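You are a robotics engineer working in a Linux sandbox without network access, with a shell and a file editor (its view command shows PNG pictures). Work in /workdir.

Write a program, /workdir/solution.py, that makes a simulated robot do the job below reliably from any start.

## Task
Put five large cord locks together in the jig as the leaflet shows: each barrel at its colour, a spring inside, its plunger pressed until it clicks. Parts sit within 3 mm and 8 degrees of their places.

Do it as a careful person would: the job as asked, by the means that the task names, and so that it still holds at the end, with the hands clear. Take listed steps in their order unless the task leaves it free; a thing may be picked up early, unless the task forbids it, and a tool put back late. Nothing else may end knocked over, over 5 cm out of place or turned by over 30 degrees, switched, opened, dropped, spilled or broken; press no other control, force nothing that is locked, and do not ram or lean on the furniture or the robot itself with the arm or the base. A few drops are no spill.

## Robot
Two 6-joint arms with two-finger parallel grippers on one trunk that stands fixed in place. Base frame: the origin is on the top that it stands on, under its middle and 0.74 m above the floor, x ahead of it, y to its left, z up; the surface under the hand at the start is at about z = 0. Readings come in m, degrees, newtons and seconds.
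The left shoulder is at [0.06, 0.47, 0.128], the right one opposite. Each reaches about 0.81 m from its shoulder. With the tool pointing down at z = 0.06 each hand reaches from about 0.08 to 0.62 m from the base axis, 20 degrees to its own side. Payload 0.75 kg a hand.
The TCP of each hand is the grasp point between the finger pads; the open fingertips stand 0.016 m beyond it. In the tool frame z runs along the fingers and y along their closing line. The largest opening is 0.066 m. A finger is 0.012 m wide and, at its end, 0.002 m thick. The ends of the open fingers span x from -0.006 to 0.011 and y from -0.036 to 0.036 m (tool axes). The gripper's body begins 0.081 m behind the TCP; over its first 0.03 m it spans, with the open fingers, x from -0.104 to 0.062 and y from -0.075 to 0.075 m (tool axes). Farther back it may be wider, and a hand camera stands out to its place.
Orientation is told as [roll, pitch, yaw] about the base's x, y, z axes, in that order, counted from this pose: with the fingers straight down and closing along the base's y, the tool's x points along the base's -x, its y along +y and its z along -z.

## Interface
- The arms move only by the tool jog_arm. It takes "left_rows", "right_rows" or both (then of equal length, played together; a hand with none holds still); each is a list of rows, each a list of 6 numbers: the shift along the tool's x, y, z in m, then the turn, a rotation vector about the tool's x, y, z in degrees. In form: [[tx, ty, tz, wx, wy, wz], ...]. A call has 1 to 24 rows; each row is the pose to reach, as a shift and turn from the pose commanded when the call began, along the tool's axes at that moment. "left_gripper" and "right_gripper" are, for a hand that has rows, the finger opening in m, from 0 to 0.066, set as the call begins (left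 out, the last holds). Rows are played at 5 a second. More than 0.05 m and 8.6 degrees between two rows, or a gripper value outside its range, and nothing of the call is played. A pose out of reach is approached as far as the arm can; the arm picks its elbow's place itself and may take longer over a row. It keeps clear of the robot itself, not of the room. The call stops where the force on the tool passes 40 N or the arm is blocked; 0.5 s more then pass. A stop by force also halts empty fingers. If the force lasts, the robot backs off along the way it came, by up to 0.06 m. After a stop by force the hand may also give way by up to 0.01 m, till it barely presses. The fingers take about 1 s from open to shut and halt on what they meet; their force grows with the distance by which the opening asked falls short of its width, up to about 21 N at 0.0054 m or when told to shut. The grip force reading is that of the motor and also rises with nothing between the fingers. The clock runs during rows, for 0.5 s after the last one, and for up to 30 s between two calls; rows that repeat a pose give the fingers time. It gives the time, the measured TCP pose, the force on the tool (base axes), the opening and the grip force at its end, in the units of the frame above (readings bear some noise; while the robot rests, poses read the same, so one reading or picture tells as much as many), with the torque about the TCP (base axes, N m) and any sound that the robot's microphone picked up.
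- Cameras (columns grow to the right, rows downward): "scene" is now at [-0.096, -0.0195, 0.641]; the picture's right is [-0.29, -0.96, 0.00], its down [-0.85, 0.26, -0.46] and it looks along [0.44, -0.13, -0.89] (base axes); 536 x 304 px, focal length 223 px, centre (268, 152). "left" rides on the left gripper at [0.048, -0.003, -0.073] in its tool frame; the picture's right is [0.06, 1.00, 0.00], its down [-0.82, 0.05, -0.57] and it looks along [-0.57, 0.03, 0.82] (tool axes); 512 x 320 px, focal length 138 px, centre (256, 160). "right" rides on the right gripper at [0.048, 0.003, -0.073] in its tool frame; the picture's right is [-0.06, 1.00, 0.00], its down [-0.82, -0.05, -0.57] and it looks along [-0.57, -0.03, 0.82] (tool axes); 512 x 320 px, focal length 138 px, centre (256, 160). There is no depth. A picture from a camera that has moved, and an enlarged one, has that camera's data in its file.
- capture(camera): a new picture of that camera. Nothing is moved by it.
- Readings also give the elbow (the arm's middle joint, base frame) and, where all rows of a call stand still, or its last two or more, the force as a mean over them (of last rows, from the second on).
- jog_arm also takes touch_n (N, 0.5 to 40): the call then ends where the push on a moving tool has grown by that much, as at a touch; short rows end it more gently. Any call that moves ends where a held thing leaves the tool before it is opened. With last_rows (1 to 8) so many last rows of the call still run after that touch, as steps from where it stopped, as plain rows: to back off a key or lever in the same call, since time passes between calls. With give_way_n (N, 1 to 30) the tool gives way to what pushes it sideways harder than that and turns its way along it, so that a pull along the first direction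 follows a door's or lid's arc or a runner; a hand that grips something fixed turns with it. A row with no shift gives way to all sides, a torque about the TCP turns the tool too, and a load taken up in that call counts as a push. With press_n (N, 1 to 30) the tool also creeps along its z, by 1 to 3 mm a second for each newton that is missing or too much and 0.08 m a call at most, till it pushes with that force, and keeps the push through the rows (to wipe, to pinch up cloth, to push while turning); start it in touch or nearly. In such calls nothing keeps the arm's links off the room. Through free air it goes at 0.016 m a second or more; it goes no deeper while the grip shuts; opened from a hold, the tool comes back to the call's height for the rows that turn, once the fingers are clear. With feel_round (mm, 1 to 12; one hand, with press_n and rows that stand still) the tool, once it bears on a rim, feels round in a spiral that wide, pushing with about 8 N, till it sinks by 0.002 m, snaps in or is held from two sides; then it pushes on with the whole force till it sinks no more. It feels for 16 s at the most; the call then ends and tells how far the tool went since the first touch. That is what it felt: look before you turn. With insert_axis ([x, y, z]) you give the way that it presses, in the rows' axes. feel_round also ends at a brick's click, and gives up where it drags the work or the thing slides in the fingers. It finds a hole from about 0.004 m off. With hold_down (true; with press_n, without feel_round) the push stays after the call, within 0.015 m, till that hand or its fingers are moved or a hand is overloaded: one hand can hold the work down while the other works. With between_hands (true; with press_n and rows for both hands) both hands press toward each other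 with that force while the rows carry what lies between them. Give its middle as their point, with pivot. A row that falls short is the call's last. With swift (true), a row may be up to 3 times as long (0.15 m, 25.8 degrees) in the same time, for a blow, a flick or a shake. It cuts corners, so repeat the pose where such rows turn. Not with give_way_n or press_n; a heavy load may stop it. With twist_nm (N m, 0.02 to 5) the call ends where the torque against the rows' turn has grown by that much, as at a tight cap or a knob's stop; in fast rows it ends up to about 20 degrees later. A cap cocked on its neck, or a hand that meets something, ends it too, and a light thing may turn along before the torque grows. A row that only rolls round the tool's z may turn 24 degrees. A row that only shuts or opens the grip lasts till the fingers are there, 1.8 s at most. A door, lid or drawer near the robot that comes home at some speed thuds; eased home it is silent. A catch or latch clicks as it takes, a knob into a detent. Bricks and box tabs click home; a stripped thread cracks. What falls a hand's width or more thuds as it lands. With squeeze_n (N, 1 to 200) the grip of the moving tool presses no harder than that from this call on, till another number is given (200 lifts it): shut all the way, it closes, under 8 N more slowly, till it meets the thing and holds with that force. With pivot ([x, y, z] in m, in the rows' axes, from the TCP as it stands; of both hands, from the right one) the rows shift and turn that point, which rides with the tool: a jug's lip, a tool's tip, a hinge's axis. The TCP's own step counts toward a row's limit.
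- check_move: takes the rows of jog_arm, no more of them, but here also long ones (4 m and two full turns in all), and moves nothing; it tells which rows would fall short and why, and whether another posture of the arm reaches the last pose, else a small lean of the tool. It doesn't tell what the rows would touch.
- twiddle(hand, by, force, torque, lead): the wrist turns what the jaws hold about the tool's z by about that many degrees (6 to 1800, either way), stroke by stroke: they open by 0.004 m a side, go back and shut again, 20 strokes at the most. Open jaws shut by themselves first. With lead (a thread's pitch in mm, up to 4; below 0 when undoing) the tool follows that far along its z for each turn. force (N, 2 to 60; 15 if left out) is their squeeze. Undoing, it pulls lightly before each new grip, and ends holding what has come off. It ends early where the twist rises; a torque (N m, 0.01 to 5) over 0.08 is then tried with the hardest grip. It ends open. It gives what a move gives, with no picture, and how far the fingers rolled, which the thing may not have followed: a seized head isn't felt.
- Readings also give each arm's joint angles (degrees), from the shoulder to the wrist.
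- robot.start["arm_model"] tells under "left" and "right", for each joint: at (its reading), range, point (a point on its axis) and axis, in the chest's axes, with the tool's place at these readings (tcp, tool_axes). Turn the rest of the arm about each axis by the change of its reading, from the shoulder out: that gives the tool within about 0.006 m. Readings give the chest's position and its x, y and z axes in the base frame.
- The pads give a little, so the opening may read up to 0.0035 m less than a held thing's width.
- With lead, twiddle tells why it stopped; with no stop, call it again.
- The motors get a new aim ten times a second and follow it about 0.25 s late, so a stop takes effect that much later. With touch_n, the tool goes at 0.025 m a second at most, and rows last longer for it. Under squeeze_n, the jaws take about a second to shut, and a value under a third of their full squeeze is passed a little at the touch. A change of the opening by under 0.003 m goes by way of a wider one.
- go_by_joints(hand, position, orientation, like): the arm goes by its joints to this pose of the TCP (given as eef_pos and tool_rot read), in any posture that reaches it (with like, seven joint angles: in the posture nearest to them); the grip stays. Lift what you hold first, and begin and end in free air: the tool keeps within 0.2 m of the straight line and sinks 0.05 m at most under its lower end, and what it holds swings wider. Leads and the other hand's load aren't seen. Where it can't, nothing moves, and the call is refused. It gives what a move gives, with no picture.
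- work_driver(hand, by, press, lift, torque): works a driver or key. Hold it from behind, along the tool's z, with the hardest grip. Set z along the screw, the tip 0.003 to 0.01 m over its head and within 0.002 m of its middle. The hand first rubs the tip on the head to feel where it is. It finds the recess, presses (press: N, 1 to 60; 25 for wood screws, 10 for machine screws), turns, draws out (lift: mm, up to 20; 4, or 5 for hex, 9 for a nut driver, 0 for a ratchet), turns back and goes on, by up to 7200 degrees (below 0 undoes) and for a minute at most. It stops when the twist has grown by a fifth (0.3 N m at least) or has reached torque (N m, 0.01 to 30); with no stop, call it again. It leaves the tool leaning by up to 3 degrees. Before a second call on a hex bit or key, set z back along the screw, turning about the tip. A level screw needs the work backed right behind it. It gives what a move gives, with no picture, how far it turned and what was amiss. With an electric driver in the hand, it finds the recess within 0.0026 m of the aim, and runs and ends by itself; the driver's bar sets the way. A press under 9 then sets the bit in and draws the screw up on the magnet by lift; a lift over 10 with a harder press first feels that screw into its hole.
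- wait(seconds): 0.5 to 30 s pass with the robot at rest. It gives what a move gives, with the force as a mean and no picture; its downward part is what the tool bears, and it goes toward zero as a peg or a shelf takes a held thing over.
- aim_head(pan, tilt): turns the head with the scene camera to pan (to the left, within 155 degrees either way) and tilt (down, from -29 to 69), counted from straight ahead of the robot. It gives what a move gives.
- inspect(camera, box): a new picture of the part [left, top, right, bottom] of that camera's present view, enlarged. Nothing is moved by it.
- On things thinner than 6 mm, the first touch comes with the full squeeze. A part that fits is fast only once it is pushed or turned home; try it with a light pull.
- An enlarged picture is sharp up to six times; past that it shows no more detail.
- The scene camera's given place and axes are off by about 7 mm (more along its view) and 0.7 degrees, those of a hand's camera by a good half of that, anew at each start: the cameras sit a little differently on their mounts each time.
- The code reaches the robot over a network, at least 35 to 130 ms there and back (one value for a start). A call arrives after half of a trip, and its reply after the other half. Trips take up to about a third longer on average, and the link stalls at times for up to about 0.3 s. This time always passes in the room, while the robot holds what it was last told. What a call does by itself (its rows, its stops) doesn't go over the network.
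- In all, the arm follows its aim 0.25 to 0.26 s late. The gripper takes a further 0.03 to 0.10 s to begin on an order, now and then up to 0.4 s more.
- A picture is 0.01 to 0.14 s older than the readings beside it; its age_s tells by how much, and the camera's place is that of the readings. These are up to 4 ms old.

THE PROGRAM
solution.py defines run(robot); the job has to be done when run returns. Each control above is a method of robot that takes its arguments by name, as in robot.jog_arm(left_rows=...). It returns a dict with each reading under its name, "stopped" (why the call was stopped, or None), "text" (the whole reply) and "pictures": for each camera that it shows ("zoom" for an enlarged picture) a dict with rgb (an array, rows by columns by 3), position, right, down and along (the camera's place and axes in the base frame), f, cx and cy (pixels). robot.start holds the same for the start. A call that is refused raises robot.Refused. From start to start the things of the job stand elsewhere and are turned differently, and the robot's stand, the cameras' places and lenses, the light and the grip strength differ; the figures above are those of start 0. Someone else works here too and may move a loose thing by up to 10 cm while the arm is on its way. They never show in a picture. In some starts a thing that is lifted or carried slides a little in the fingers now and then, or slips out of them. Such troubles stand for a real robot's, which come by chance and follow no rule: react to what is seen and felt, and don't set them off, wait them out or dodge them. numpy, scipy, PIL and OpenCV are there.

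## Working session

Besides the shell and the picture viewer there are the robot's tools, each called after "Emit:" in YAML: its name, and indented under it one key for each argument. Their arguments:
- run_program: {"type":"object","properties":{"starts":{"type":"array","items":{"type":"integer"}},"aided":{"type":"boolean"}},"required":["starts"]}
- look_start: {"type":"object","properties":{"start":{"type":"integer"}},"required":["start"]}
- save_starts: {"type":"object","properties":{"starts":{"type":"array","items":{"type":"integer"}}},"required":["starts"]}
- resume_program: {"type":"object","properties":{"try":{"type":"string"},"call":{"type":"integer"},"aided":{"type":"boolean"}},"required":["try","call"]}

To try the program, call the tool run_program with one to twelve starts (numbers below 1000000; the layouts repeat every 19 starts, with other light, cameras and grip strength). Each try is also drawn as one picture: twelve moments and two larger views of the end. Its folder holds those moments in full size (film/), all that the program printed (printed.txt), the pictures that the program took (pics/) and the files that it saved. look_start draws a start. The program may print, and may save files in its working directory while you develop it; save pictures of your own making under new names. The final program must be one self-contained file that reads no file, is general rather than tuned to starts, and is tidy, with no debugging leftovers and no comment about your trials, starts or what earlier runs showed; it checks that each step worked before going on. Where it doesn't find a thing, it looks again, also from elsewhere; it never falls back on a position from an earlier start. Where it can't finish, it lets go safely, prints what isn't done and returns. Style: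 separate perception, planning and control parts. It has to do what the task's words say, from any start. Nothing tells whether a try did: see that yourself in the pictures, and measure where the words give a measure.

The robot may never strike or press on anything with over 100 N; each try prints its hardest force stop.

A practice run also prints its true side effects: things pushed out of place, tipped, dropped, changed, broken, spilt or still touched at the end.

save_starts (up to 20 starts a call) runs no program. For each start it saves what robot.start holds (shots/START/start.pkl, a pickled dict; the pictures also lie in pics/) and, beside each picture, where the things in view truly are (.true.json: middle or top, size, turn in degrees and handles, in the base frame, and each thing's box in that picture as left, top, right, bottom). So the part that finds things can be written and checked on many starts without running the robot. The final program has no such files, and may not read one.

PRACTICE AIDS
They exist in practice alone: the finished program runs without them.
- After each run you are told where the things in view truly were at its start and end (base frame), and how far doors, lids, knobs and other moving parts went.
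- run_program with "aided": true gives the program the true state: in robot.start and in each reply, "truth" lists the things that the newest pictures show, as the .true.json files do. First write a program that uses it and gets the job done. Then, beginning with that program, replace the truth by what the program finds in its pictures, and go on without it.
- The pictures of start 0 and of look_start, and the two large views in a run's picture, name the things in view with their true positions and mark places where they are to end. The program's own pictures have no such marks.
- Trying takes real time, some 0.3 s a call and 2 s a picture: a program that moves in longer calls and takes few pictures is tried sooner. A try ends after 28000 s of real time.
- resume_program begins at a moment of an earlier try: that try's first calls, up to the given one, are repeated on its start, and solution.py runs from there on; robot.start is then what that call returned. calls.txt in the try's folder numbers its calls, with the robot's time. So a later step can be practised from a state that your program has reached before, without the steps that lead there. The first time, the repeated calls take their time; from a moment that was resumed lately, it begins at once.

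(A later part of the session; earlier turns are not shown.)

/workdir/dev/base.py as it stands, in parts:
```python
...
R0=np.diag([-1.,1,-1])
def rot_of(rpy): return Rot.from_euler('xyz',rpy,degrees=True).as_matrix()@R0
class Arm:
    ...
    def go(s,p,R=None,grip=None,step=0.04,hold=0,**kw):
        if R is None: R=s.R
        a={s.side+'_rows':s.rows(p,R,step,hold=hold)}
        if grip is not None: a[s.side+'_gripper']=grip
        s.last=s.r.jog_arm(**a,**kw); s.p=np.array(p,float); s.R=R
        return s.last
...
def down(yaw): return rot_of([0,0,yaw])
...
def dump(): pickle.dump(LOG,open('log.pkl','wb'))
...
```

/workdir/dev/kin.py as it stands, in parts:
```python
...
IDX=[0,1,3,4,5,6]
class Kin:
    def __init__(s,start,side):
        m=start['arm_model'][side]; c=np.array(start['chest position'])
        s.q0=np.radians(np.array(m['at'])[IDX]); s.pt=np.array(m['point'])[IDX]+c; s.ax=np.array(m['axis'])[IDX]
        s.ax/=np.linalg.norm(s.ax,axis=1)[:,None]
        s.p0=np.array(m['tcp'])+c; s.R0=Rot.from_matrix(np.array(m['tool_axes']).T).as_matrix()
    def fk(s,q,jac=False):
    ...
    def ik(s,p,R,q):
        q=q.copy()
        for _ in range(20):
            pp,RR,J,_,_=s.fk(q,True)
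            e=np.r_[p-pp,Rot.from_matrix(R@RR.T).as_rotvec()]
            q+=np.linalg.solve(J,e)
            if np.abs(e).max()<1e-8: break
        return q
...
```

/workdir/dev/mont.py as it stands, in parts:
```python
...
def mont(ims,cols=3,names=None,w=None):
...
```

View /workdir/dev/m.png

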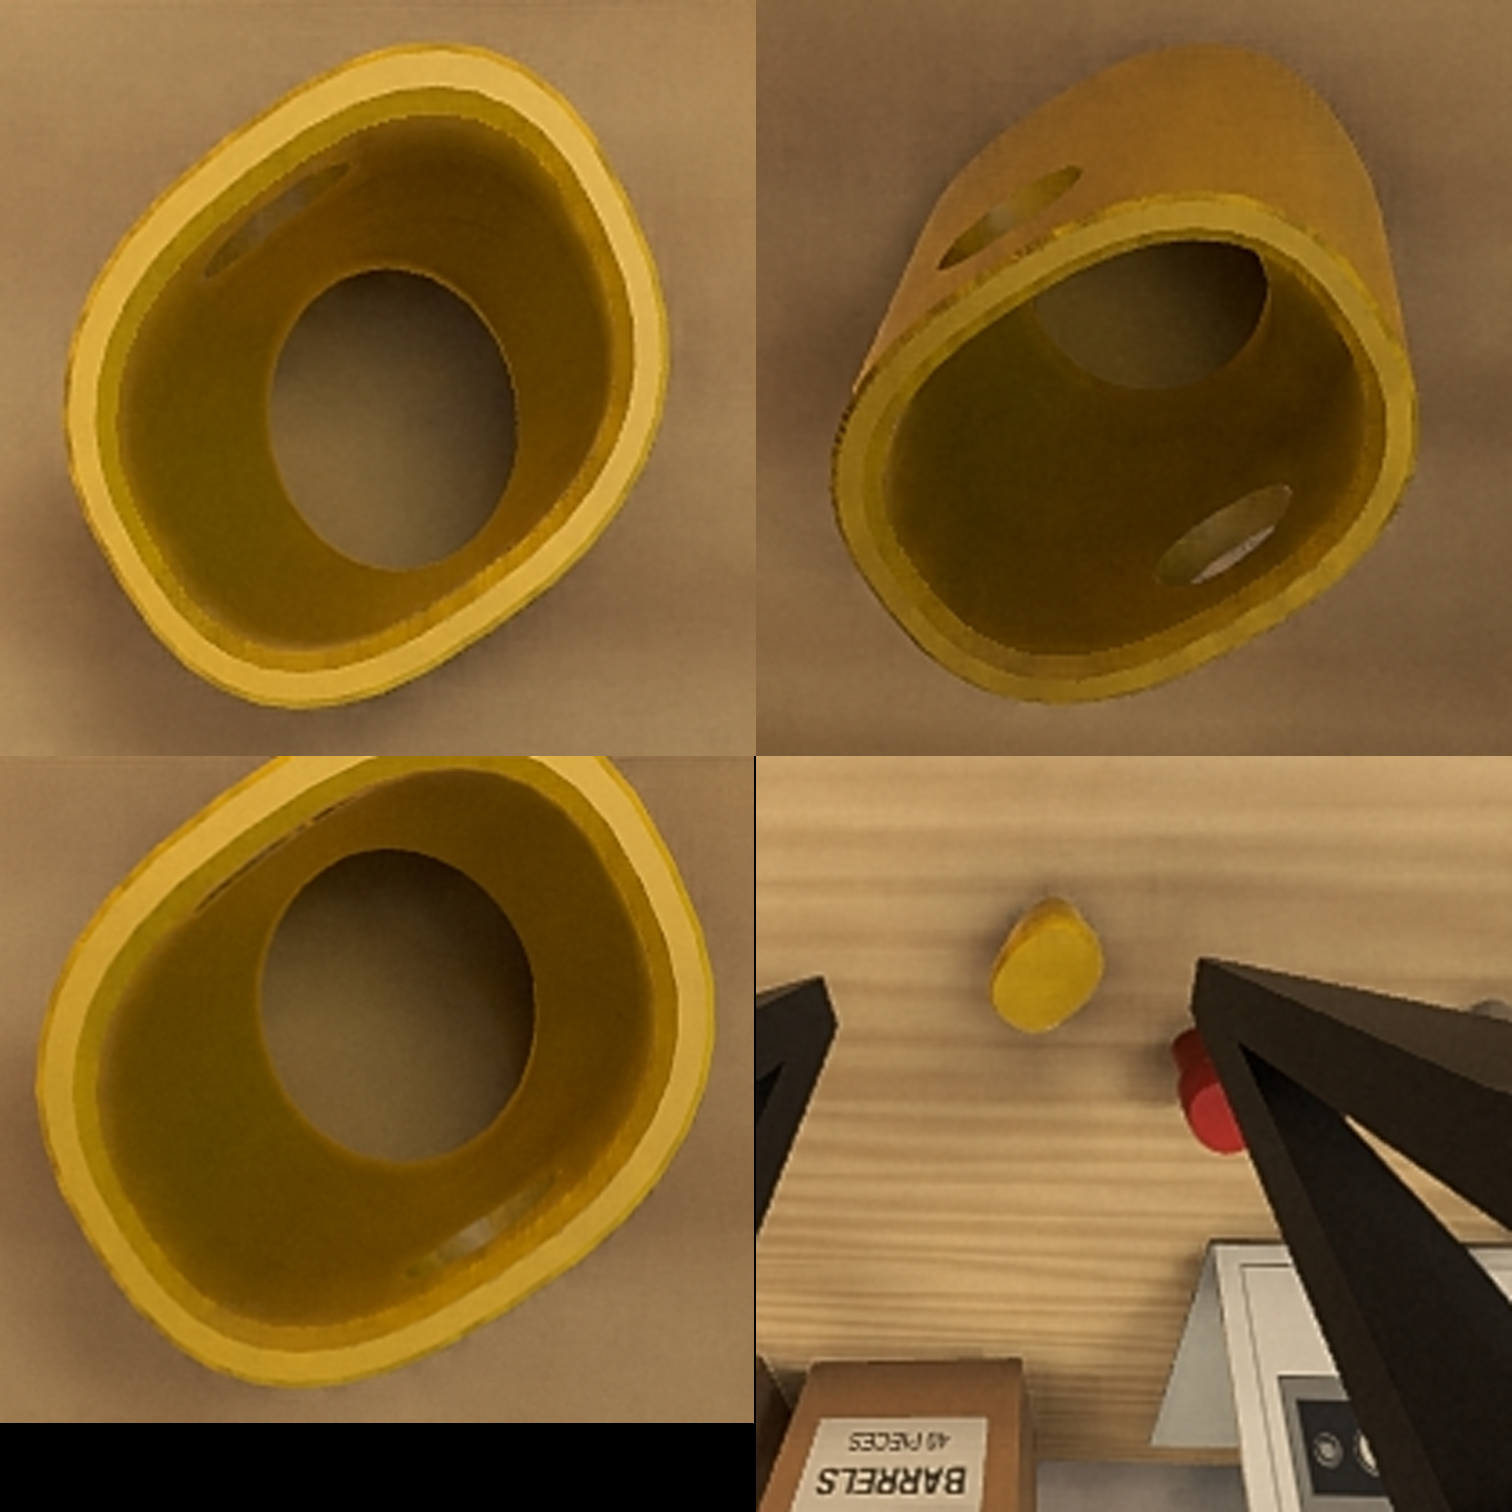

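```bash
mkdir -p /workdir/src; cd /workdir; cat > src/00_head.py <<'EOF'
"""Put five cord locks together in the jig, in the leaflet's order.

The file has four parts: geometry (poses and the shapes of the parts), perception
(finding and measuring things in pictures), control (the soft arms) and planning
(grasps, the steps of the job and their checks). Lengths are in metres.
"""
import itertools

import cv2
import numpy as np
from scipy.optimize import least_squares
from scipy.spatial.transform import Rotation

MM = 0.001
DEG = np.pi / 180
COLOURS = ("red", "yellow", "green", "blue", "white")


EOF
cat > src/10_geo.py <<'EOF'
# ----------------------------------------------------------------------------------
# Geometry: poses
# ----------------------------------------------------------------------------------

def pose(position=(0, 0, 0), rotation=None):
    T = np.eye(4)
    T[:3, 3] = position
    if rotation is not None:
        T[:3, :3] = rotation
    return T


def turn(vector):
    return cv2.Rodrigues(np.asarray(vector, float))[0]


def turn_vector(R):
    return Rotation.from_matrix(R).as_rotvec()


def flat(x, y, z=0.0, yaw=0.0):
    """The pose of something upright."""
    return pose((x, y, z), turn((0, 0, yaw)))


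def inverse(T):
    return pose(-T[:3, :3].T @ T[:3, 3], T[:3, :3].T)


def carry(T, points):
    return np.asarray(points) @ T[:3, :3].T + T[:3, 3]


def nudge(step):
    """The pose made of a shift and a rotation vector."""
    return pose(step[:3], turn(step[3:]))


def difference(A, B):
    """Shift and rotation vector that lead from A to B, in A's axes."""
    D = inverse(A) @ B
    return np.r_[D[:3, 3], turn_vector(D[:3, :3])]


def yaw_of(T):
    return np.arctan2(T[1, 0], T[0, 0])


def tilt_of(T):
    return np.arccos(np.clip(T[2, 2], -1, 1))


def wrap(angle, period=2 * np.pi):
    return (angle + period / 2) % period - period / 2


def unit(v):
    return v / np.maximum(np.linalg.norm(v, axis=-1, keepdims=True), 1e-12)


def raised(T, height):
    return pose((0, 0, height)) @ T


def levelled(T, z):
    return flat(T[0, 3], T[1, 3], z, yaw_of(T))


EOF
cat > dev/fit0.py <<'EOF'
# first version of the edge tools, for model building
import sys,pickle,glob
exec(open('/workdir/src/00_head.py').read()); exec(open('/workdir/src/10_geo.py').read())
class View:
    def __init__(s,pic):
        s.rgb=np.asarray(pic['rgb']); s.f=pic['f']; s.c=np.array([pic['cx'],pic['cy']])-0.5
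        R=np.array([pic['right'],pic['down'],pic['along']]).T
        s.read=pose(pic['position'],Rotation.from_matrix(R).as_matrix())
        s.h,s.w=s.rgb.shape[:2]
        s.tone=np.sqrt(s.rgb.astype(np.float32)+8)*16
        s.soft=cv2.GaussianBlur(s.tone,(0,0),0.8)
    def project(s,P): return P[...,:2]/np.maximum(P[...,2:],1e-3)*s.f+s.c
    def holds(s,uv,m=2): return (uv[...,0]>m)&(uv[...,0]<s.w-1-m)&(uv[...,1]>m)&(uv[...,1]<s.h-1-m)
    def sample(s,img,uv):
        uv=uv.astype(np.float32); sh=uv.shape[:-1]; uv=uv.reshape(sh[0],-1,2)
        return cv2.remap(img,uv[...,0],uv[...,1],cv2.INTER_LINEAR,borderMode=cv2.BORDER_REPLICATE).reshape(*sh,-1)
    def steps(s,uv,n,reach):
        d=np.arange(-reach-1,reach+1.01,0.5); t=n[:,::-1]*[-1,1]
        g=uv[:,None,None]+d[None,:,None,None]*n[:,None,None]+np.array([-3,-1.5,0,1.5,3])[None,None,:,None]*t[:,None,None]
        prof=s.sample(s.soft,g).mean(2)
        grad=np.linalg.norm(prof[:,2:]-prof[:,:-2],axis=2); d=d[1:-1]
        a,b,c=grad[:,:-2],grad[:,1:-1],grad[:,2:]
        peak=(b>a)&(b>=c)
        pos=d[1:-1]+0.25*(a-c)/np.minimum(a-2*b+c,-1e-6)
        return np.where(peak,pos,0),np.where(peak,b,0)
def normals(v,T,P,Tn):
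    Pc=carry(T,P); uv=v.project(Pc); t=unit(v.project(carry(T,P+Tn*1e-4))-uv)
    return Pc,uv,t[:,::-1]*[1,-1]
def jac(v,T,P,Pc,n):
    z=Pc[:,2]; g=np.c_[n*v.f/z[:,None],-(n*Pc[:,:2]).sum(1)*v.f/z**2]@T[:3,:3]
    return np.c_[g,np.cross(P,g)]
def fit(v,T,edges,scales=(8,4,2,1),prior=(0.02,)*3+(0.1,)*3,g0=6,ret=False):
    T0=T; W=np.diag(1/np.array(prior)**2)
    for sc in scales:
        P,Tn=edges(inverse(T)[:3,3])
        Pc,uv,n=normals(v,T,P,Tn); ok=v.holds(uv,4)
        P,Tn,Pc,uv,n=P[ok],Tn[ok],Pc[ok],uv[ok],n[ok]
        pos,st=v.steps(uv,n,int(3*sc+1)); st=st**2/(st**2+g0**2)
        for it in range(8):
            Pc=carry(T,P); off=((v.project(Pc)-uv)*n).sum(1)
            r=pos-off[:,None]; w=st*np.exp(-0.5*(r/sc)**2); tot=w.sum(1)
            mu=(w*r).sum(1)/(tot+1e-9); wt=tot/(tot+0.2)/sc**2
            J=jac(v,T,P,Pc,n)
            H=J.T@(J*wt[:,None])+W; T=T@nudge(np.linalg.solve(H,J.T@(wt*mu)-W@difference(T0,T)))
    if ret: return T,np.minimum(tot,1).mean(),(P,uv+n*(off+mu)[:,None],n,tot)
    return T,np.minimum(tot,1).mean()
def evidence(v,spread,g0=6):
    gx=cv2.Sobel(v.soft,cv2.CV_32F,1,0)/8; gy=cv2.Sobel(v.soft,cv2.CV_32F,0,1)/8
    A,B,C=[cv2.GaussianBlur(x.sum(2),(0,0),1.0) for x in (gx*gx,gx*gy,gy*gy)]
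    out=[]
    for k in range(8):
        a=k*np.pi/8; e=np.maximum((A-C)*np.cos(2*a)+2*B*np.sin(2*a),0); e=(e/(e+g0**2)).astype(np.float32)
        e*=np.clip(((A-C)*np.cos(2*a)+2*B*np.sin(2*a))/(A+C+1e-6),0,1).astype(np.float32)**2
        kk=2*int(spread)+1
        out.append(cv2.GaussianBlur(cv2.dilate(e,cv2.getStructuringElement(cv2.MORPH_ELLIPSE,(kk,kk))),(0,0),max(spread/2,0.5)))
    return np.array(out)
def search(v,T,edges,steps,spread,g0=6,top=1):
    E=evidence(v,spread,g0); P,Tn=edges(inverse(T)[:3,3]); res=[]
    xs,ys,zs,yaws=steps; sh=np.array(list(itertools.product(xs,ys,zs)))
    for yaw in yaws:
        Ty=T@flat(0,0,0,yaw); Pc,uv,n=normals(v,Ty,P,Tn); k=np.round(np.arctan2(n[:,1],n[:,0])/(np.pi/8)).astype(int)%8
        uv=v.project(Pc[None]+(sh@T[:3,:3].T)[:,None]); ok=v.holds(uv,1); ij=np.where(ok[...,None],uv+0.5,0).astype(int)
        sc=np.where(ok,E[k[None],ij[...,1],ij[...,0]],0.25).mean(1)
        i=sc.argmax(); res.append((sc[i],T@flat(*sh[i],yaw)))
    res.sort(key=lambda r:-r[0]); return res[:top]
def draw(v,T,edges,s=1,img=None,col=(0,255,0)):
    im=cv2.resize(v.rgb[:,:,::-1],None,fx=s,fy=s,interpolation=cv2.INTER_CUBIC) if img is None else img
    P,_=edges(inverse(T)[:3,3])
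    for u in (v.project(carry(T,P))+0.5)*s-0.5:
        if abs(u).max()<1e4: cv2.circle(im,tuple(np.round(u*8).astype(int)),6,col,-1,cv2.LINE_AA,3)
    return im
def line(a,b,n):
    a=np.array(a,float);b=np.array(b,float); t=(np.arange(n)+0.5)[:,None]/n
    return a+(b-a)*t,np.tile(unit(b-a),(n,1))
def ring(a,b,z,n,ex=2.0,c=(0,0)):
    def f(t):
        r=(np.abs(np.cos(t)/a)**ex+np.abs(np.sin(t)/b)**ex)**(-1/ex); return np.c_[c[0]+r*np.cos(t),c[1]+r*np.sin(t),np.full(n,z)]
    t=(np.arange(n)+0.5)*2*np.pi/n
    return f(t),unit(f(t+1e-3)-f(t-1e-3))
def join(L): return np.vstack([l[0] for l in L]),np.vstack([l[1] for l in L])
EOF
cat > dev/plate1.py <<'EOF'
exec(open('dev/fit0.py').read()); sys.path.insert(0,'dev'); from mont import mont; from kin import Kin,IDX,rot_of
np.set_printoptions(precision=2,suppress=True,linewidth=200)
def plate_edges(eye):
    L=[]; z=14*MM; X,Y=117*MM,23.5*MM
    for k in range(5):
        x=(k-2)*36.1*MM
        L+=[line((x-.01,-13.5*MM,z),(x+.01,-13.5*MM,z),8),line((x-.01,-14.5*MM,z),(x-.01,-22.5*MM,z),5),line((x+.01,-14.5*MM,z),(x+.01,-22.5*MM,z),5)]
        L.append(ring(14.3*MM,11.4*MM,z,16,2.6,(x,2.5*MM)))
    for s in (-1,1):
        zz=z if s*eye[1]<Y else 0
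        L.append(line((-X,s*Y,zz),(X,s*Y,zz),50))
        zz=z if s*eye[0]<X else 0
        L.append(line((s*X,-Y,zz),(s*X,Y,zz),12))
    return join(L)
if __name__=='__main__':
  for d,Tp in (('runs/007_start1',flat(0.156,-0.019,0,-94*DEG)),('runs/007_start5',flat(0.148,0.063,0,-86*DEG))):
    L=pickle.load(open(d+'/log.pkl','rb')); M,st=pickle.load(open(d+'/moves.pkl','rb')); ims=[]; out=[]
    for tag,cam,box,pic,_ in L:
        v=View(pic); T=inverse(v.read)@Tp
        g=np.arange(-24,25,2)*MM
        best=None
        for sc,T1 in search(v,T,plate_edges,(g,g,np.array([-10,0,10])*MM,np.arange(-6,7,2)*DEG),4,10,top=3):
            T2,q=fit(v,T1,plate_edges,(6,4,3,2,1,0.7),g0=10)
            if best is None or q>best[1]: best=T2,q
        T2,q=best
        C=Tp@inverse(T2); dd=np.r_[(C[:3,3]-v.read[:3,3])*1000,turn_vector(C[:3,:3]@v.read[:3,:3].T)/DEG]
        print(tag,cam,round(q,2),dd); ims.append(draw(v,T2,plate_edges)); out.append((tag,cam,T2,q))
    pickle.dump(out,open(d+'/fits.pkl','wb'))
    cv2.imwrite('dev/m.png',mont(ims[::5],3))
EOF
time python3 dev/plate1.py
```

```text
0 left 0.75 [14.63  8.95  3.68  2.14  3.   -1.36]
1 left 0.78 [15.56  8.32  4.03  2.87  3.13 -0.68]
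2 left 0.73 [17.46  7.66  3.73  2.64  3.4  -1.39]
3 left 0.71 [17.07  8.1   2.86  2.59  3.6  -1.18]
4 left 0.58 [15.47  6.09  4.24  3.32  3.23 -0.38]
5 left 0.77 [ 9.19  6.5   3.45  3.19  1.29 -1.02]
6 left 0.72 [-4.24  5.32  8.71  2.82 -2.46 -1.58]
7 left 0.77 [10.73  6.79  3.34  3.16  1.76 -0.99]
8 left 0.76 [15.33  6.55  4.6   2.62  2.77 -1.81]
9 left 0.74 [ 4.08  5.2   6.99  3.62 -0.18 -1.44]
10 left 0.76 [13.43  7.04  3.66  3.59  2.25 -0.77]
11 left 0.78 [13.99  9.83  2.43  2.37  2.56 -1.25]
12 left 0.76 [15.58  9.91  3.25  2.56  3.38 -0.85]
13 left 0.74 [12.1  10.95  2.72  1.95  2.39 -1.52]
14 left 0.77 [ 9.8   9.44  0.65  3.19  1.98 -1.12]
15 left 0.74 [ 8.83  9.92 -0.21  3.15  1.67 -0.98]
16 left 0.76 [10.72 10.38 -2.51  3.4   1.91 -0.36]
17 left 0.75 [10.68 11.22  1.12  2.22  2.26 -1.62]
18 left 0.74 [11.91  9.35  2.72  2.77  2.48 -1.07]
19 left 0.71 [12.76  9.42  2.66  2.93  2.52 -0.7 ]
20 left 0.78 [14.36  9.33  4.29  2.26  2.58 -1.71]
93 right 0.81 [11.51 -2.3  -7.96 -1.73 -0.67  1.84]
94 right 0.75 [  7.46  -1.75 -10.74  -1.68  -1.52   1.93]
95 right 0.78 [ 9.29 -4.94 -9.94 -1.81 -1.23  2.23]
96 right 0.75 [  4.68  -7.03 -10.35  -1.49  -1.96   2.03]
97 right 0.77 [11.26 -6.02 -9.35 -2.33 -0.63  1.89]
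98 right 0.77 [  4.84  -8.39 -10.07  -1.97  -1.02   2.13]
99 right 0.76 [ 2.07 -7.78 -9.38 -2.11 -2.12  1.84]
100 right 0.77 [ -3.67  -7.66 -10.22  -1.61  -3.51   1.98]
101 right 0.63 [ -1.95 -10.24  -3.67  -0.78  -4.98   1.68]
102 right 0.8 [ 9.73 -5.46 -9.99 -1.85 -1.05  2.2 ]
103 right 0.77 [ 8.04 -2.53 -9.11 -1.8  -1.92  1.68]
104 right 0.78 [ 8.38 -2.15 -9.84 -1.51 -0.74  2.15]
105 right 0.75 [10.51  0.06 -8.34 -1.65 -0.56  1.73]
106 right 0.7 [ 6.78  1.99 -9.36 -1.4  -0.34  2.03]
107 right 0.71 [ 5.24  2.31 -8.27 -1.69 -0.53  1.43]
108 right 0.8 [ 4.25  2.42 -8.07 -1.4  -1.29  1.72]
109 right 0.77 [ 2.55  1.61 -7.36 -1.69 -1.02  1.99]
110 right 0.77 [ 5.28  2.7  -7.91 -1.55 -1.03  1.83]
111 right 0.73 [ 2.92  2.68 -8.03 -1.37 -0.97  1.88]
112 right 0.67 [ 9.15 -0.14 -8.23 -1.62 -0.88  1.98]
113 right 0.83 [27.75 -2.01 -8.94 -1.61  4.25  1.91]
0 left 0.71 [ 1.32  0.35  0.51 -1.46  0.61 -0.21]
1 left 0.74 [ 2.26  1.06  0.68 -1.31  1.32 -0.44]
2 left 0.71 [ 0.9  -0.35  0.42 -1.58  1.02 -0.26]
3 left 0.71 [ 1.19  0.   -0.05 -1.84  1.16 -0.33]
4 left 0.61 [ 0.55  0.19 -0.84 -1.37  1.56 -0.51]
5 left 0.71 [-1.14  0.02 -0.96 -1.89  1.09 -0.42]
6 left 0.66 [-20.55  -4.2    5.    -0.74  -4.56  -0.5 ]
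7 left 0.72 [-2.04 -0.63 -0.49 -1.55  0.79 -0.51]
8 left 0.73 [-4.69 -1.17  0.39 -1.52 -0.17 -0.43]
9 left 0.69 [-0.58 -1.79  1.86 -1.18  0.21 -0.69]
10 left 0.65 [ 1.31 -0.55  1.26 -1.11  0.56 -0.67]
11 left 0.73 [ 2.5   1.37  0.89 -1.48  0.97 -0.28]
12 left 0.75 [ 1.76  2.52  0.79 -1.26  1.14 -0.41]
13 left 0.69 [-3.13  1.51  1.48 -1.03 -0.37 -0.34]
14 left 0.71 [-1.96  2.67  0.86 -0.57  0.61 -0.49]
15 left 0.7 [-2.44  2.97  0.95 -0.68  0.58 -0.25]
16 left 0.71 [-3.37  3.7   0.74 -0.65  0.3  -0.16]
17 left 0.72 [-7.06  2.88  2.61 -0.95 -0.82 -0.37]
18 left 0.7 [-1.15  2.46  1.13 -0.83  0.63 -0.32]
19 left 0.72 [ 0.54  2.13  0.98 -0.95  0.87 -0.4 ]
20 left 0.75 [ 0.61  1.54  0.69 -1.55  0.8  -0.35]
93 right 0.75 [14.98 -6.79  0.63 -1.51  4.55 -3.44]
94 right 0.69 [15.3  -5.97  1.44 -1.12  5.73 -3.63]
95 right 0.7 [17.12 -6.67 -0.6  -1.5   5.47 -5.06]
96 right 0.69 [ 13.95 -10.4   -0.08  -0.56   4.87  -4.87]
97 right 0.72 [ 17.01 -11.68  -4.03  -1.24   4.92  -5.09]
98 right 0.65 [ -0.4  -17.88   3.5    0.08   0.03  -4.07]
99 right 0.63 [  3.09 -16.82  -0.73  -0.41   1.43  -4.28]
100 right 0.71 [ 13.46 -11.88  -1.45  -0.94   5.57  -3.8 ]
101 right 0.53 [  5.11 -22.17   8.39   3.11   0.89  -5.72]
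102 right 0.71 [16.59 -7.47 -1.03 -1.42  5.34 -4.98]
103 right 0.7 [11.73 -7.96  1.13 -0.55  4.55 -4.11]
104 right 0.71 [12.84 -5.43  2.22 -1.62  4.66 -3.55]
105 right 0.71 [13.52 -4.92  1.68 -1.52  4.53 -2.99]
106 right 0.62 [ 8.55 -3.18  4.76 -1.43  4.67 -3.07]
107 right 0.61 [ 9.17 -5.18  4.42 -1.57  4.01 -2.24]
108 right 0.67 [ 5.36 -4.15  0.86 -1.08  4.61 -3.84]
109 right 0.71 [ 2.65 -3.83  0.86 -1.43  4.47 -4.53]
110 right 0.68 [ 5.66 -3.57  0.74 -1.07  4.64 -4.21]
111 right 0.62 [ 3.63 -1.01  8.58 -0.6   3.75 -3.08]
112 right 0.68 [11.66 -2.89  2.34 -1.6   4.84 -4.33]
113 right 0.72 [13.83 -5.33  1.16 -1.22  5.34 -4.47]
real	0m54.202s
user	0m49.592s
sys	0m4.779s
```

View /workdir/dev/m.png

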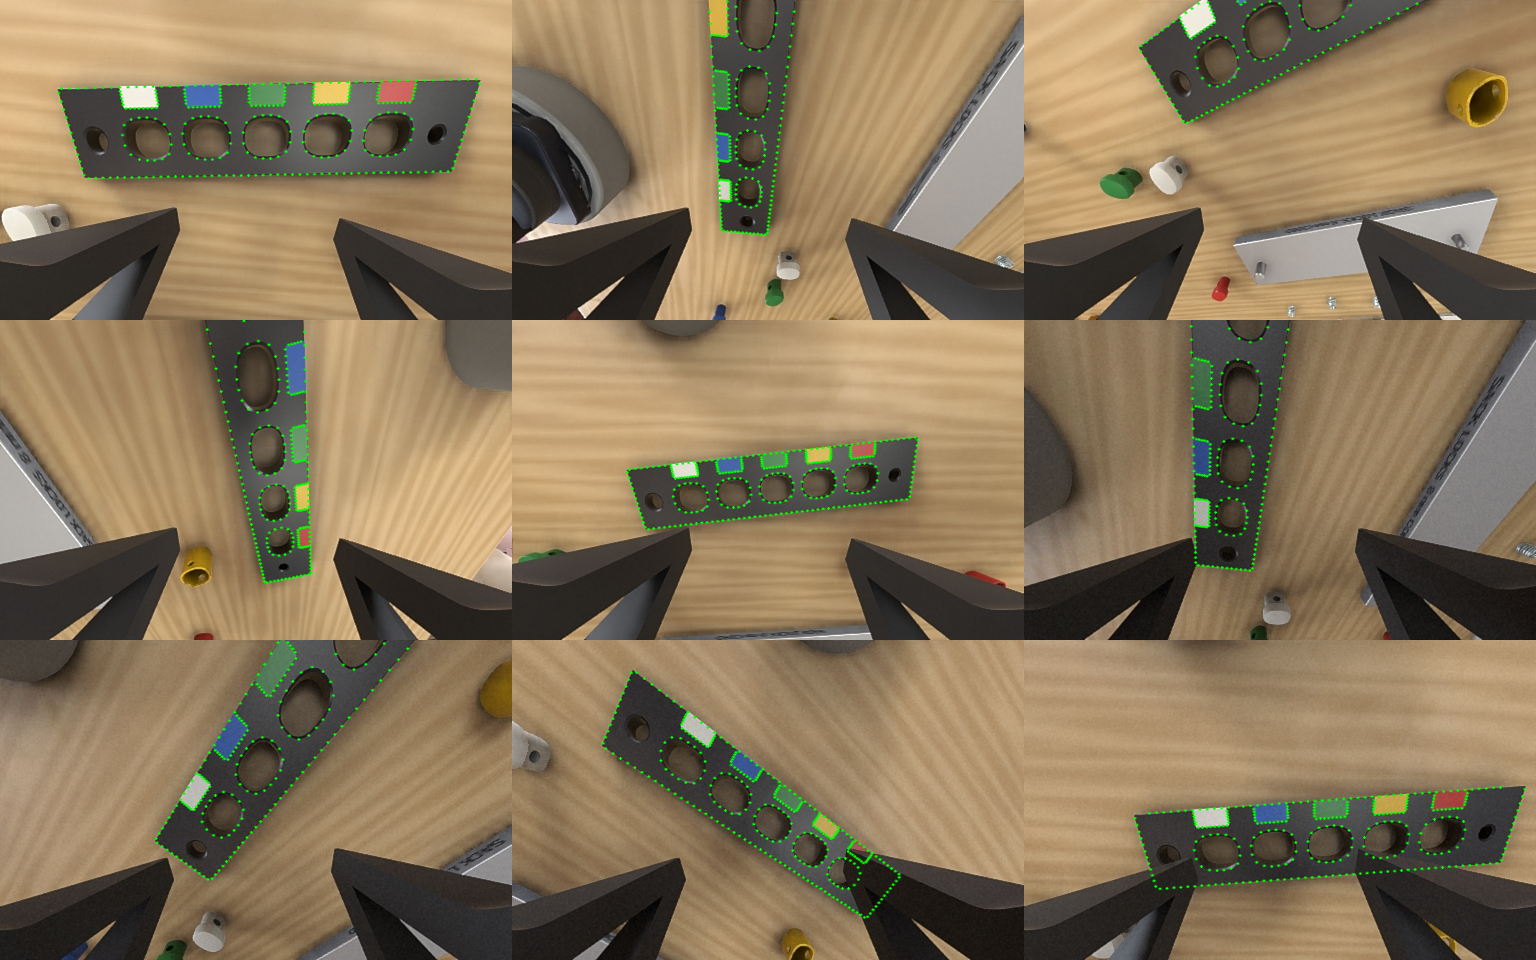

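```bash
cd /workdir; (cat dev/base.py; sed -n '/^IDX/,/^if __name/p' dev/kin.py | head -n -1) > solution.py; cat >> solution.py <<'EOF'
def run(robot):
    A={'left':Arm(robot,'left'),'right':Arm(robot,'right')}
    M=[]
    np.set_printoptions(precision=2,suppress=True,linewidth=200)
    for s,sg in (('left',1),('right',-1)): A[s].go([0.25,sg*0.42,0.25],R0)
    s='left'; sg=1
    a=A[s]; k=Kin(robot.start,s)
    def state(r):
        q=np.radians(np.array(r[s+'_joint angles'])[IDX])
        return k.ik(np.array(r[s+'_eef_pos']),rot_of(r[s+'_tool_rot']),q)
    for p in ([0.34,0.0,0.12],[0.25,0.25,0.1]):
        r=robot.go_by_joints(hand=s,position=p,orientation=[0,0,-90]); print(r['text'])
        a.p=np.array(p); a.R=down(-90)
        qc=k.ik(a.p,a.R,state(r)); print(np.degrees(qc-state(r)))
        for j,amp in ((0,0.06),(1,0.2),(2,0.2),(3,0.2),(4,0.15),(5,0.15)):
            for d in [8]+[1]*4+[-1]*12+[-8]+[1]*12+[-9]:
                qc[j]+=np.radians(d*amp)
                r=a.go(*k.fk(qc),hold=1); q=state(r)
                M.append((j,d,qc.copy(),q,r[s+'_wrist_force']))
            r=robot.wait(seconds=3); M.append((j,0,qc.copy(),state(r),r[s+'_wrist_force']))
    pickle.dump(M,open('moves.pkl','wb'))
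EOF
cat > dev/fr.py <<'EOF'
import pickle,sys,numpy as np
M=pickle.load(open(sys.argv[1]+'/moves.pkl','rb'))
np.set_printoptions(precision=2,suppress=True,linewidth=250)
for b in range(0,len(M),32):
    m=M[b:b+32]; j=m[0][0]
    qc=np.degrees([x[2] for x in m]); q=np.degrees([x[3] for x in m])
    print('joint',j,'q',q[0]); print(' dq ',' '.join('%5.2f'%x for x in q[:,j]-q[0,j])); print(' lag',' '.join('%5.2f'%x for x in (qc-q)[:,j])); print(' others moved',np.ptp(q,axis=0))
EOF
```

```text
(no output)
```

Emit:
run_program:
  starts: [1,5]

```text
start 1: the program ran to its end; ended at 418 s after 388 calls; force stops 0; side effects: none; picture: runs/008_start1/film.png
truly, at the start (base frame, m): jig base middle [0.34, 0.005, 0.019], turned -90.0 degrees; nest plate middle [0.156, -0.019, 0.007], turned -94.0 degrees; red lock barrel middle [0.261, 0.274, 0.016], turned -126.0 degrees; large coil spring middle [0.347, 0.175, 0.008], turned 13.0 degrees; yellow lock barrel middle [0.208, 0.136, 0.016], turned 124.0 degrees; green lock barrel middle [0.38, 0.314, 0.016], turned 140.0 degrees; large coil spring middle [0.461, -0.05, 0.008], turned 12.0 degrees; blue lock barrel middle [0.356, 0.213, 0.016], turned -160.0 degrees; large coil spring middle [0.422, 0.013, 0.008], turned -102.0 degrees; white lock barrel middle [0.442, 0.177, 0.016], turned 127.0 degrees; large coil spring middle [0.419, -0.074, 0.008], turned 141.0 degrees; red lock plunger middle [0.417, -0.227, 0.016], turned -150.0 degrees; yellow lock plunger middle [0.381, -0.273, 0.016], turned -41.0 degrees; green lock plunger middle [0.291, -0.255, 0.016], turned 162.0 degrees; blue lock plunger middle [0.275, -0.315, 0.016], turned 94.0 degrees; white lock plunger middle [0.409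, -0.148, 0.016], turned -145.0 degrees
truly, at the end (base frame, m): jig base middle [0.34, 0.005, 0.019], turned -90.0 degrees; nest plate middle [0.156, -0.019, 0.007], turned -94.0 degrees; red lock barrel middle [0.261, 0.274, 0.016], turned -126.0 degrees; yellow lock barrel middle [0.208, 0.136, 0.016], turned 124.0 degrees; green lock barrel middle [0.38, 0.314, 0.016], turned 140.0 degrees; blue lock barrel middle [0.356, 0.213, 0.016], turned -160.0 degrees; large coil spring middle [0.422, 0.013, 0.008], turned -102.0 degrees; white lock barrel middle [0.442, 0.177, 0.016], turned 127.0 degrees; large coil spring middle [0.419, -0.074, 0.008], turned 141.0 degrees; red lock plunger middle [0.417, -0.227, 0.016], turned -150.0 degrees; yellow lock plunger middle [0.381, -0.273, 0.016], turned -41.0 degrees; green lock plunger middle [0.291, -0.255, 0.016], turned 162.0 degrees; blue lock plunger middle [0.275, -0.315, 0.016], turned 94.0 degrees; white lock plunger middle [0.409, -0.148, 0.016], turned -145.0 degrees; idler gear middle [0.33, -0.515, 0.005], turned -90.0 degrees; large gear middle [0.27, -0.6, 0.018], turned -90.0 degrees
clock: 6.5
left_eef_pos: [0.3367, 0.0024, 0.1113]
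left_tool_rot: [-0.7, 1.2, -89.8]
left_wrist_force: [-5.6, 11.8, -1.9]
left_moment: [0.12, 0.17, -0.02]
left_grip_width: 0.066
left_gripper_force: 0.0
left_joint angles: [59.4, 43.0, 0.0, 46.2, 0.0, 92.2, -30.5]
left_elbow: [0.1859, 0.2559, 0.307]
right_eef_pos: [0.2503, -0.4193, 0.2496]
right_tool_rot: [0.8, -0.2, 0.1]
right_wrist_force: [3.8, 1.2, 2.5]
right_moment: [0.0, -0.02, -0.06]
right_grip_width: 0.066
right_gripper_force: 0.0
right_joint angles: [14.2, -30.8, 0.0, 114.5, 0.7, 96.0, 14.2]
right_elbow: [-0.0391, -0.4952, 0.416]
chest position: [0.0002, 0.0001, 0.128]
chest axes: [[1.0, 0.0, 0.0], [0.0, 1.0, 0.0], [0.0, 0.0, 1.0]]
head pan, tilt: [2.2, 60.1]
[-0.17 -0.28 -1.15  0.    0.05 -0.38]
clock: 213.5
left_eef_pos: [0.2493, 0.2499, 0.0948]
left_tool_rot: [-0.6, 0.9, -90.1]
left_wrist_force: [4.1, -5.5, 0.5]
left_moment: [0.19, 0.06, -0.02]
left_grip_width: 0.066
left_gripper_force: 0.0
left_joint angles: [49.4, -6.0, 0.0, 123.5, -0.1, 63.7, -40.7]
left_elbow: [0.0781, 0.4489, 0.433]
right_eef_pos: [0.2489, -0.42, 0.2489]
right_tool_rot: [0.8, -0.1, 0.0]
right_wrist_force: [0.2, 0.4, 0.1]
right_moment: [0.0, -0.04, 0.02]
right_grip_width: 0.066
right_gripper_force: 0.0
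right_joint angles: [14.0, -31.1, 0.0, 114.8, 0.8, 96.0, 14.1]
right_elbow: [-0.041, -0.4951, 0.416]
chest position: [0.0002, 0.0001, 0.128]
chest axes: [[1.0, 0.0, 0.0], [0.0, 1.0, 0.0], [0.0, 0.0, 1.0]]
head pan, tilt: [2.2, 60.1]
[-0.21 -1.09  0.07  0.15 -0.05 -0.18]

start 5: the program ran to its end; ended at 408 s after 388 calls; force stops 0; side effects: none; picture: runs/008_start5/film.png
truly, at the start (base frame, m): jig base middle [0.34, 0.055, 0.019], turned -90.0 degrees; nest plate middle [0.148, 0.063, 0.007], turned -86.0 degrees; red lock barrel middle [0.254, 0.278, 0.016], turned -177.0 degrees; yellow lock barrel middle [0.221, 0.145, 0.016], turned 16.0 degrees; large coil spring middle [0.414, 0.117, 0.008], turned 11.0 degrees; green lock barrel middle [0.208, 0.35, 0.016], turned -131.0 degrees; blue lock barrel middle [0.44, 0.182, 0.016], turned -64.0 degrees; white lock barrel middle [0.33, 0.299, 0.016], turned 0.0 degrees; large coil spring middle [0.463, -0.045, 0.008], turned -72.0 degrees; red lock plunger middle [0.377, -0.126, 0.016], turned -54.0 degrees; yellow lock plunger middle [0.32, -0.215, 0.016], turned 155.0 degrees; green lock plunger middle [0.205, -0.141, 0.016], turned -119.0 degrees; blue lock plunger middle [0.136, -0.215, 0.016], turned 81.0 degrees; white lock plunger middle [0.211, -0.088, 0.016], turned 5.0 degrees; leaflet middle [0.605, 0.096, 0.133], turned -90.0 degrees; barrel carton middle [0.65, -0.285, 0.043], turned -86.0 degrees
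truly, at the end (base frame, m): jig base middle [0.34, 0.055, 0.019], turned -90.0 degrees; nest plate middle [0.148, 0.063, 0.007], turned -86.0 degrees; red lock barrel middle [0.254, 0.278, 0.016], turned -177.0 degrees; yellow lock barrel middle [0.221, 0.145, 0.016], turned 16.0 degrees; large coil spring middle [0.414, 0.117, 0.008], turned 11.0 degrees; green lock barrel middle [0.208, 0.35, 0.016], turned -131.0 degrees; large coil spring middle [0.45, 0.119, 0.008], turned 106.0 degrees; blue lock barrel middle [0.44, 0.182, 0.016], turned -64.0 degrees; white lock barrel middle [0.33, 0.299, 0.016], turned 0.0 degrees; large coil spring middle [0.463, -0.045, 0.008], turned -72.0 degrees; red lock plunger middle [0.377, -0.126, 0.016], turned -54.0 degrees; yellow lock plunger middle [0.32, -0.215, 0.016], turned 155.0 degrees; green lock plunger middle [0.205, -0.141, 0.016], turned -119.0 degrees; blue lock plunger middle [0.136, -0.215, 0.016], turned 81.0 degrees; white lock plunger middle [0.211, -0.088, 0.016], turned 5.0 degrees; idler gear middle [0.33, -0.465, 0.005], turned -90.0 degrees
clock: 6.5
left_eef_pos: [0.338, 0.0029, 0.1116]
left_tool_rot: [-0.8, 1.2, -89.8]
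left_wrist_force: [-6.5, 10.4, -1.4]
left_moment: [0.19, 0.07, 0.0]
left_grip_width: 0.066
left_gripper_force: 0.2
left_joint angles: [59.2, 43.1, 0.0, 45.9, 0.0, 92.4, -30.6]
left_elbow: [0.187, 0.2571, 0.3059]
right_eef_pos: [0.251, -0.4201, 0.2494]
right_tool_rot: [0.8, -0.1, 0.0]
right_wrist_force: [5.1, 1.7, 3.3]
right_moment: [-0.04, -0.14, 0.0]
right_grip_width: 0.066
right_gripper_force: 0.0
right_joint angles: [13.9, -30.7, 0.0, 114.5, 0.7, 96.0, 14.0]
right_elbow: [-0.0389, -0.495, 0.4159]
chest position: [-0.0, -0.0001, 0.1279]
chest axes: [[1.0, 0.0, 0.0], [0.0, 1.0, 0.0], [0.0, 0.0, 1.0]]
head pan, tilt: [5.9, 60.9]
[ 0.   -0.42 -0.85 -0.08 -0.17 -0.21]
clock: 207.9
left_eef_pos: [0.2489, 0.2505, 0.0948]
left_tool_rot: [-0.9, 1.0, -90.1]
left_wrist_force: [3.1, -5.4, -0.5]
left_moment: [0.17, 0.09, -0.02]
left_grip_width: 0.066
left_gripper_force: 0.1
left_joint angles: [49.3, -6.0, 0.0, 123.4, 0.0, 64.0, -40.8]
left_elbow: [0.078, 0.449, 0.433]
right_eef_pos: [0.2488, -0.4206, 0.2491]
right_tool_rot: [0.9, -0.1, -0.1]
right_wrist_force: [-0.3, 0.1, -0.4]
right_moment: [0.01, -0.01, -0.05]
right_grip_width: 0.066
right_gripper_force: 0.0
right_joint angles: [13.7, -31.1, 0.0, 114.7, 0.8, 96.1, 13.9]
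right_elbow: [-0.041, -0.495, 0.416]
chest position: [-0.0, -0.0001, 0.1279]
chest axes: [[1.0, 0.0, 0.0], [0.0, 1.0, 0.0], [0.0, 0.0, 1.0]]
head pan, tilt: [5.9, 60.9]
[-0.08 -1.13  0.11 -0.03 -0.32  0.02]
```

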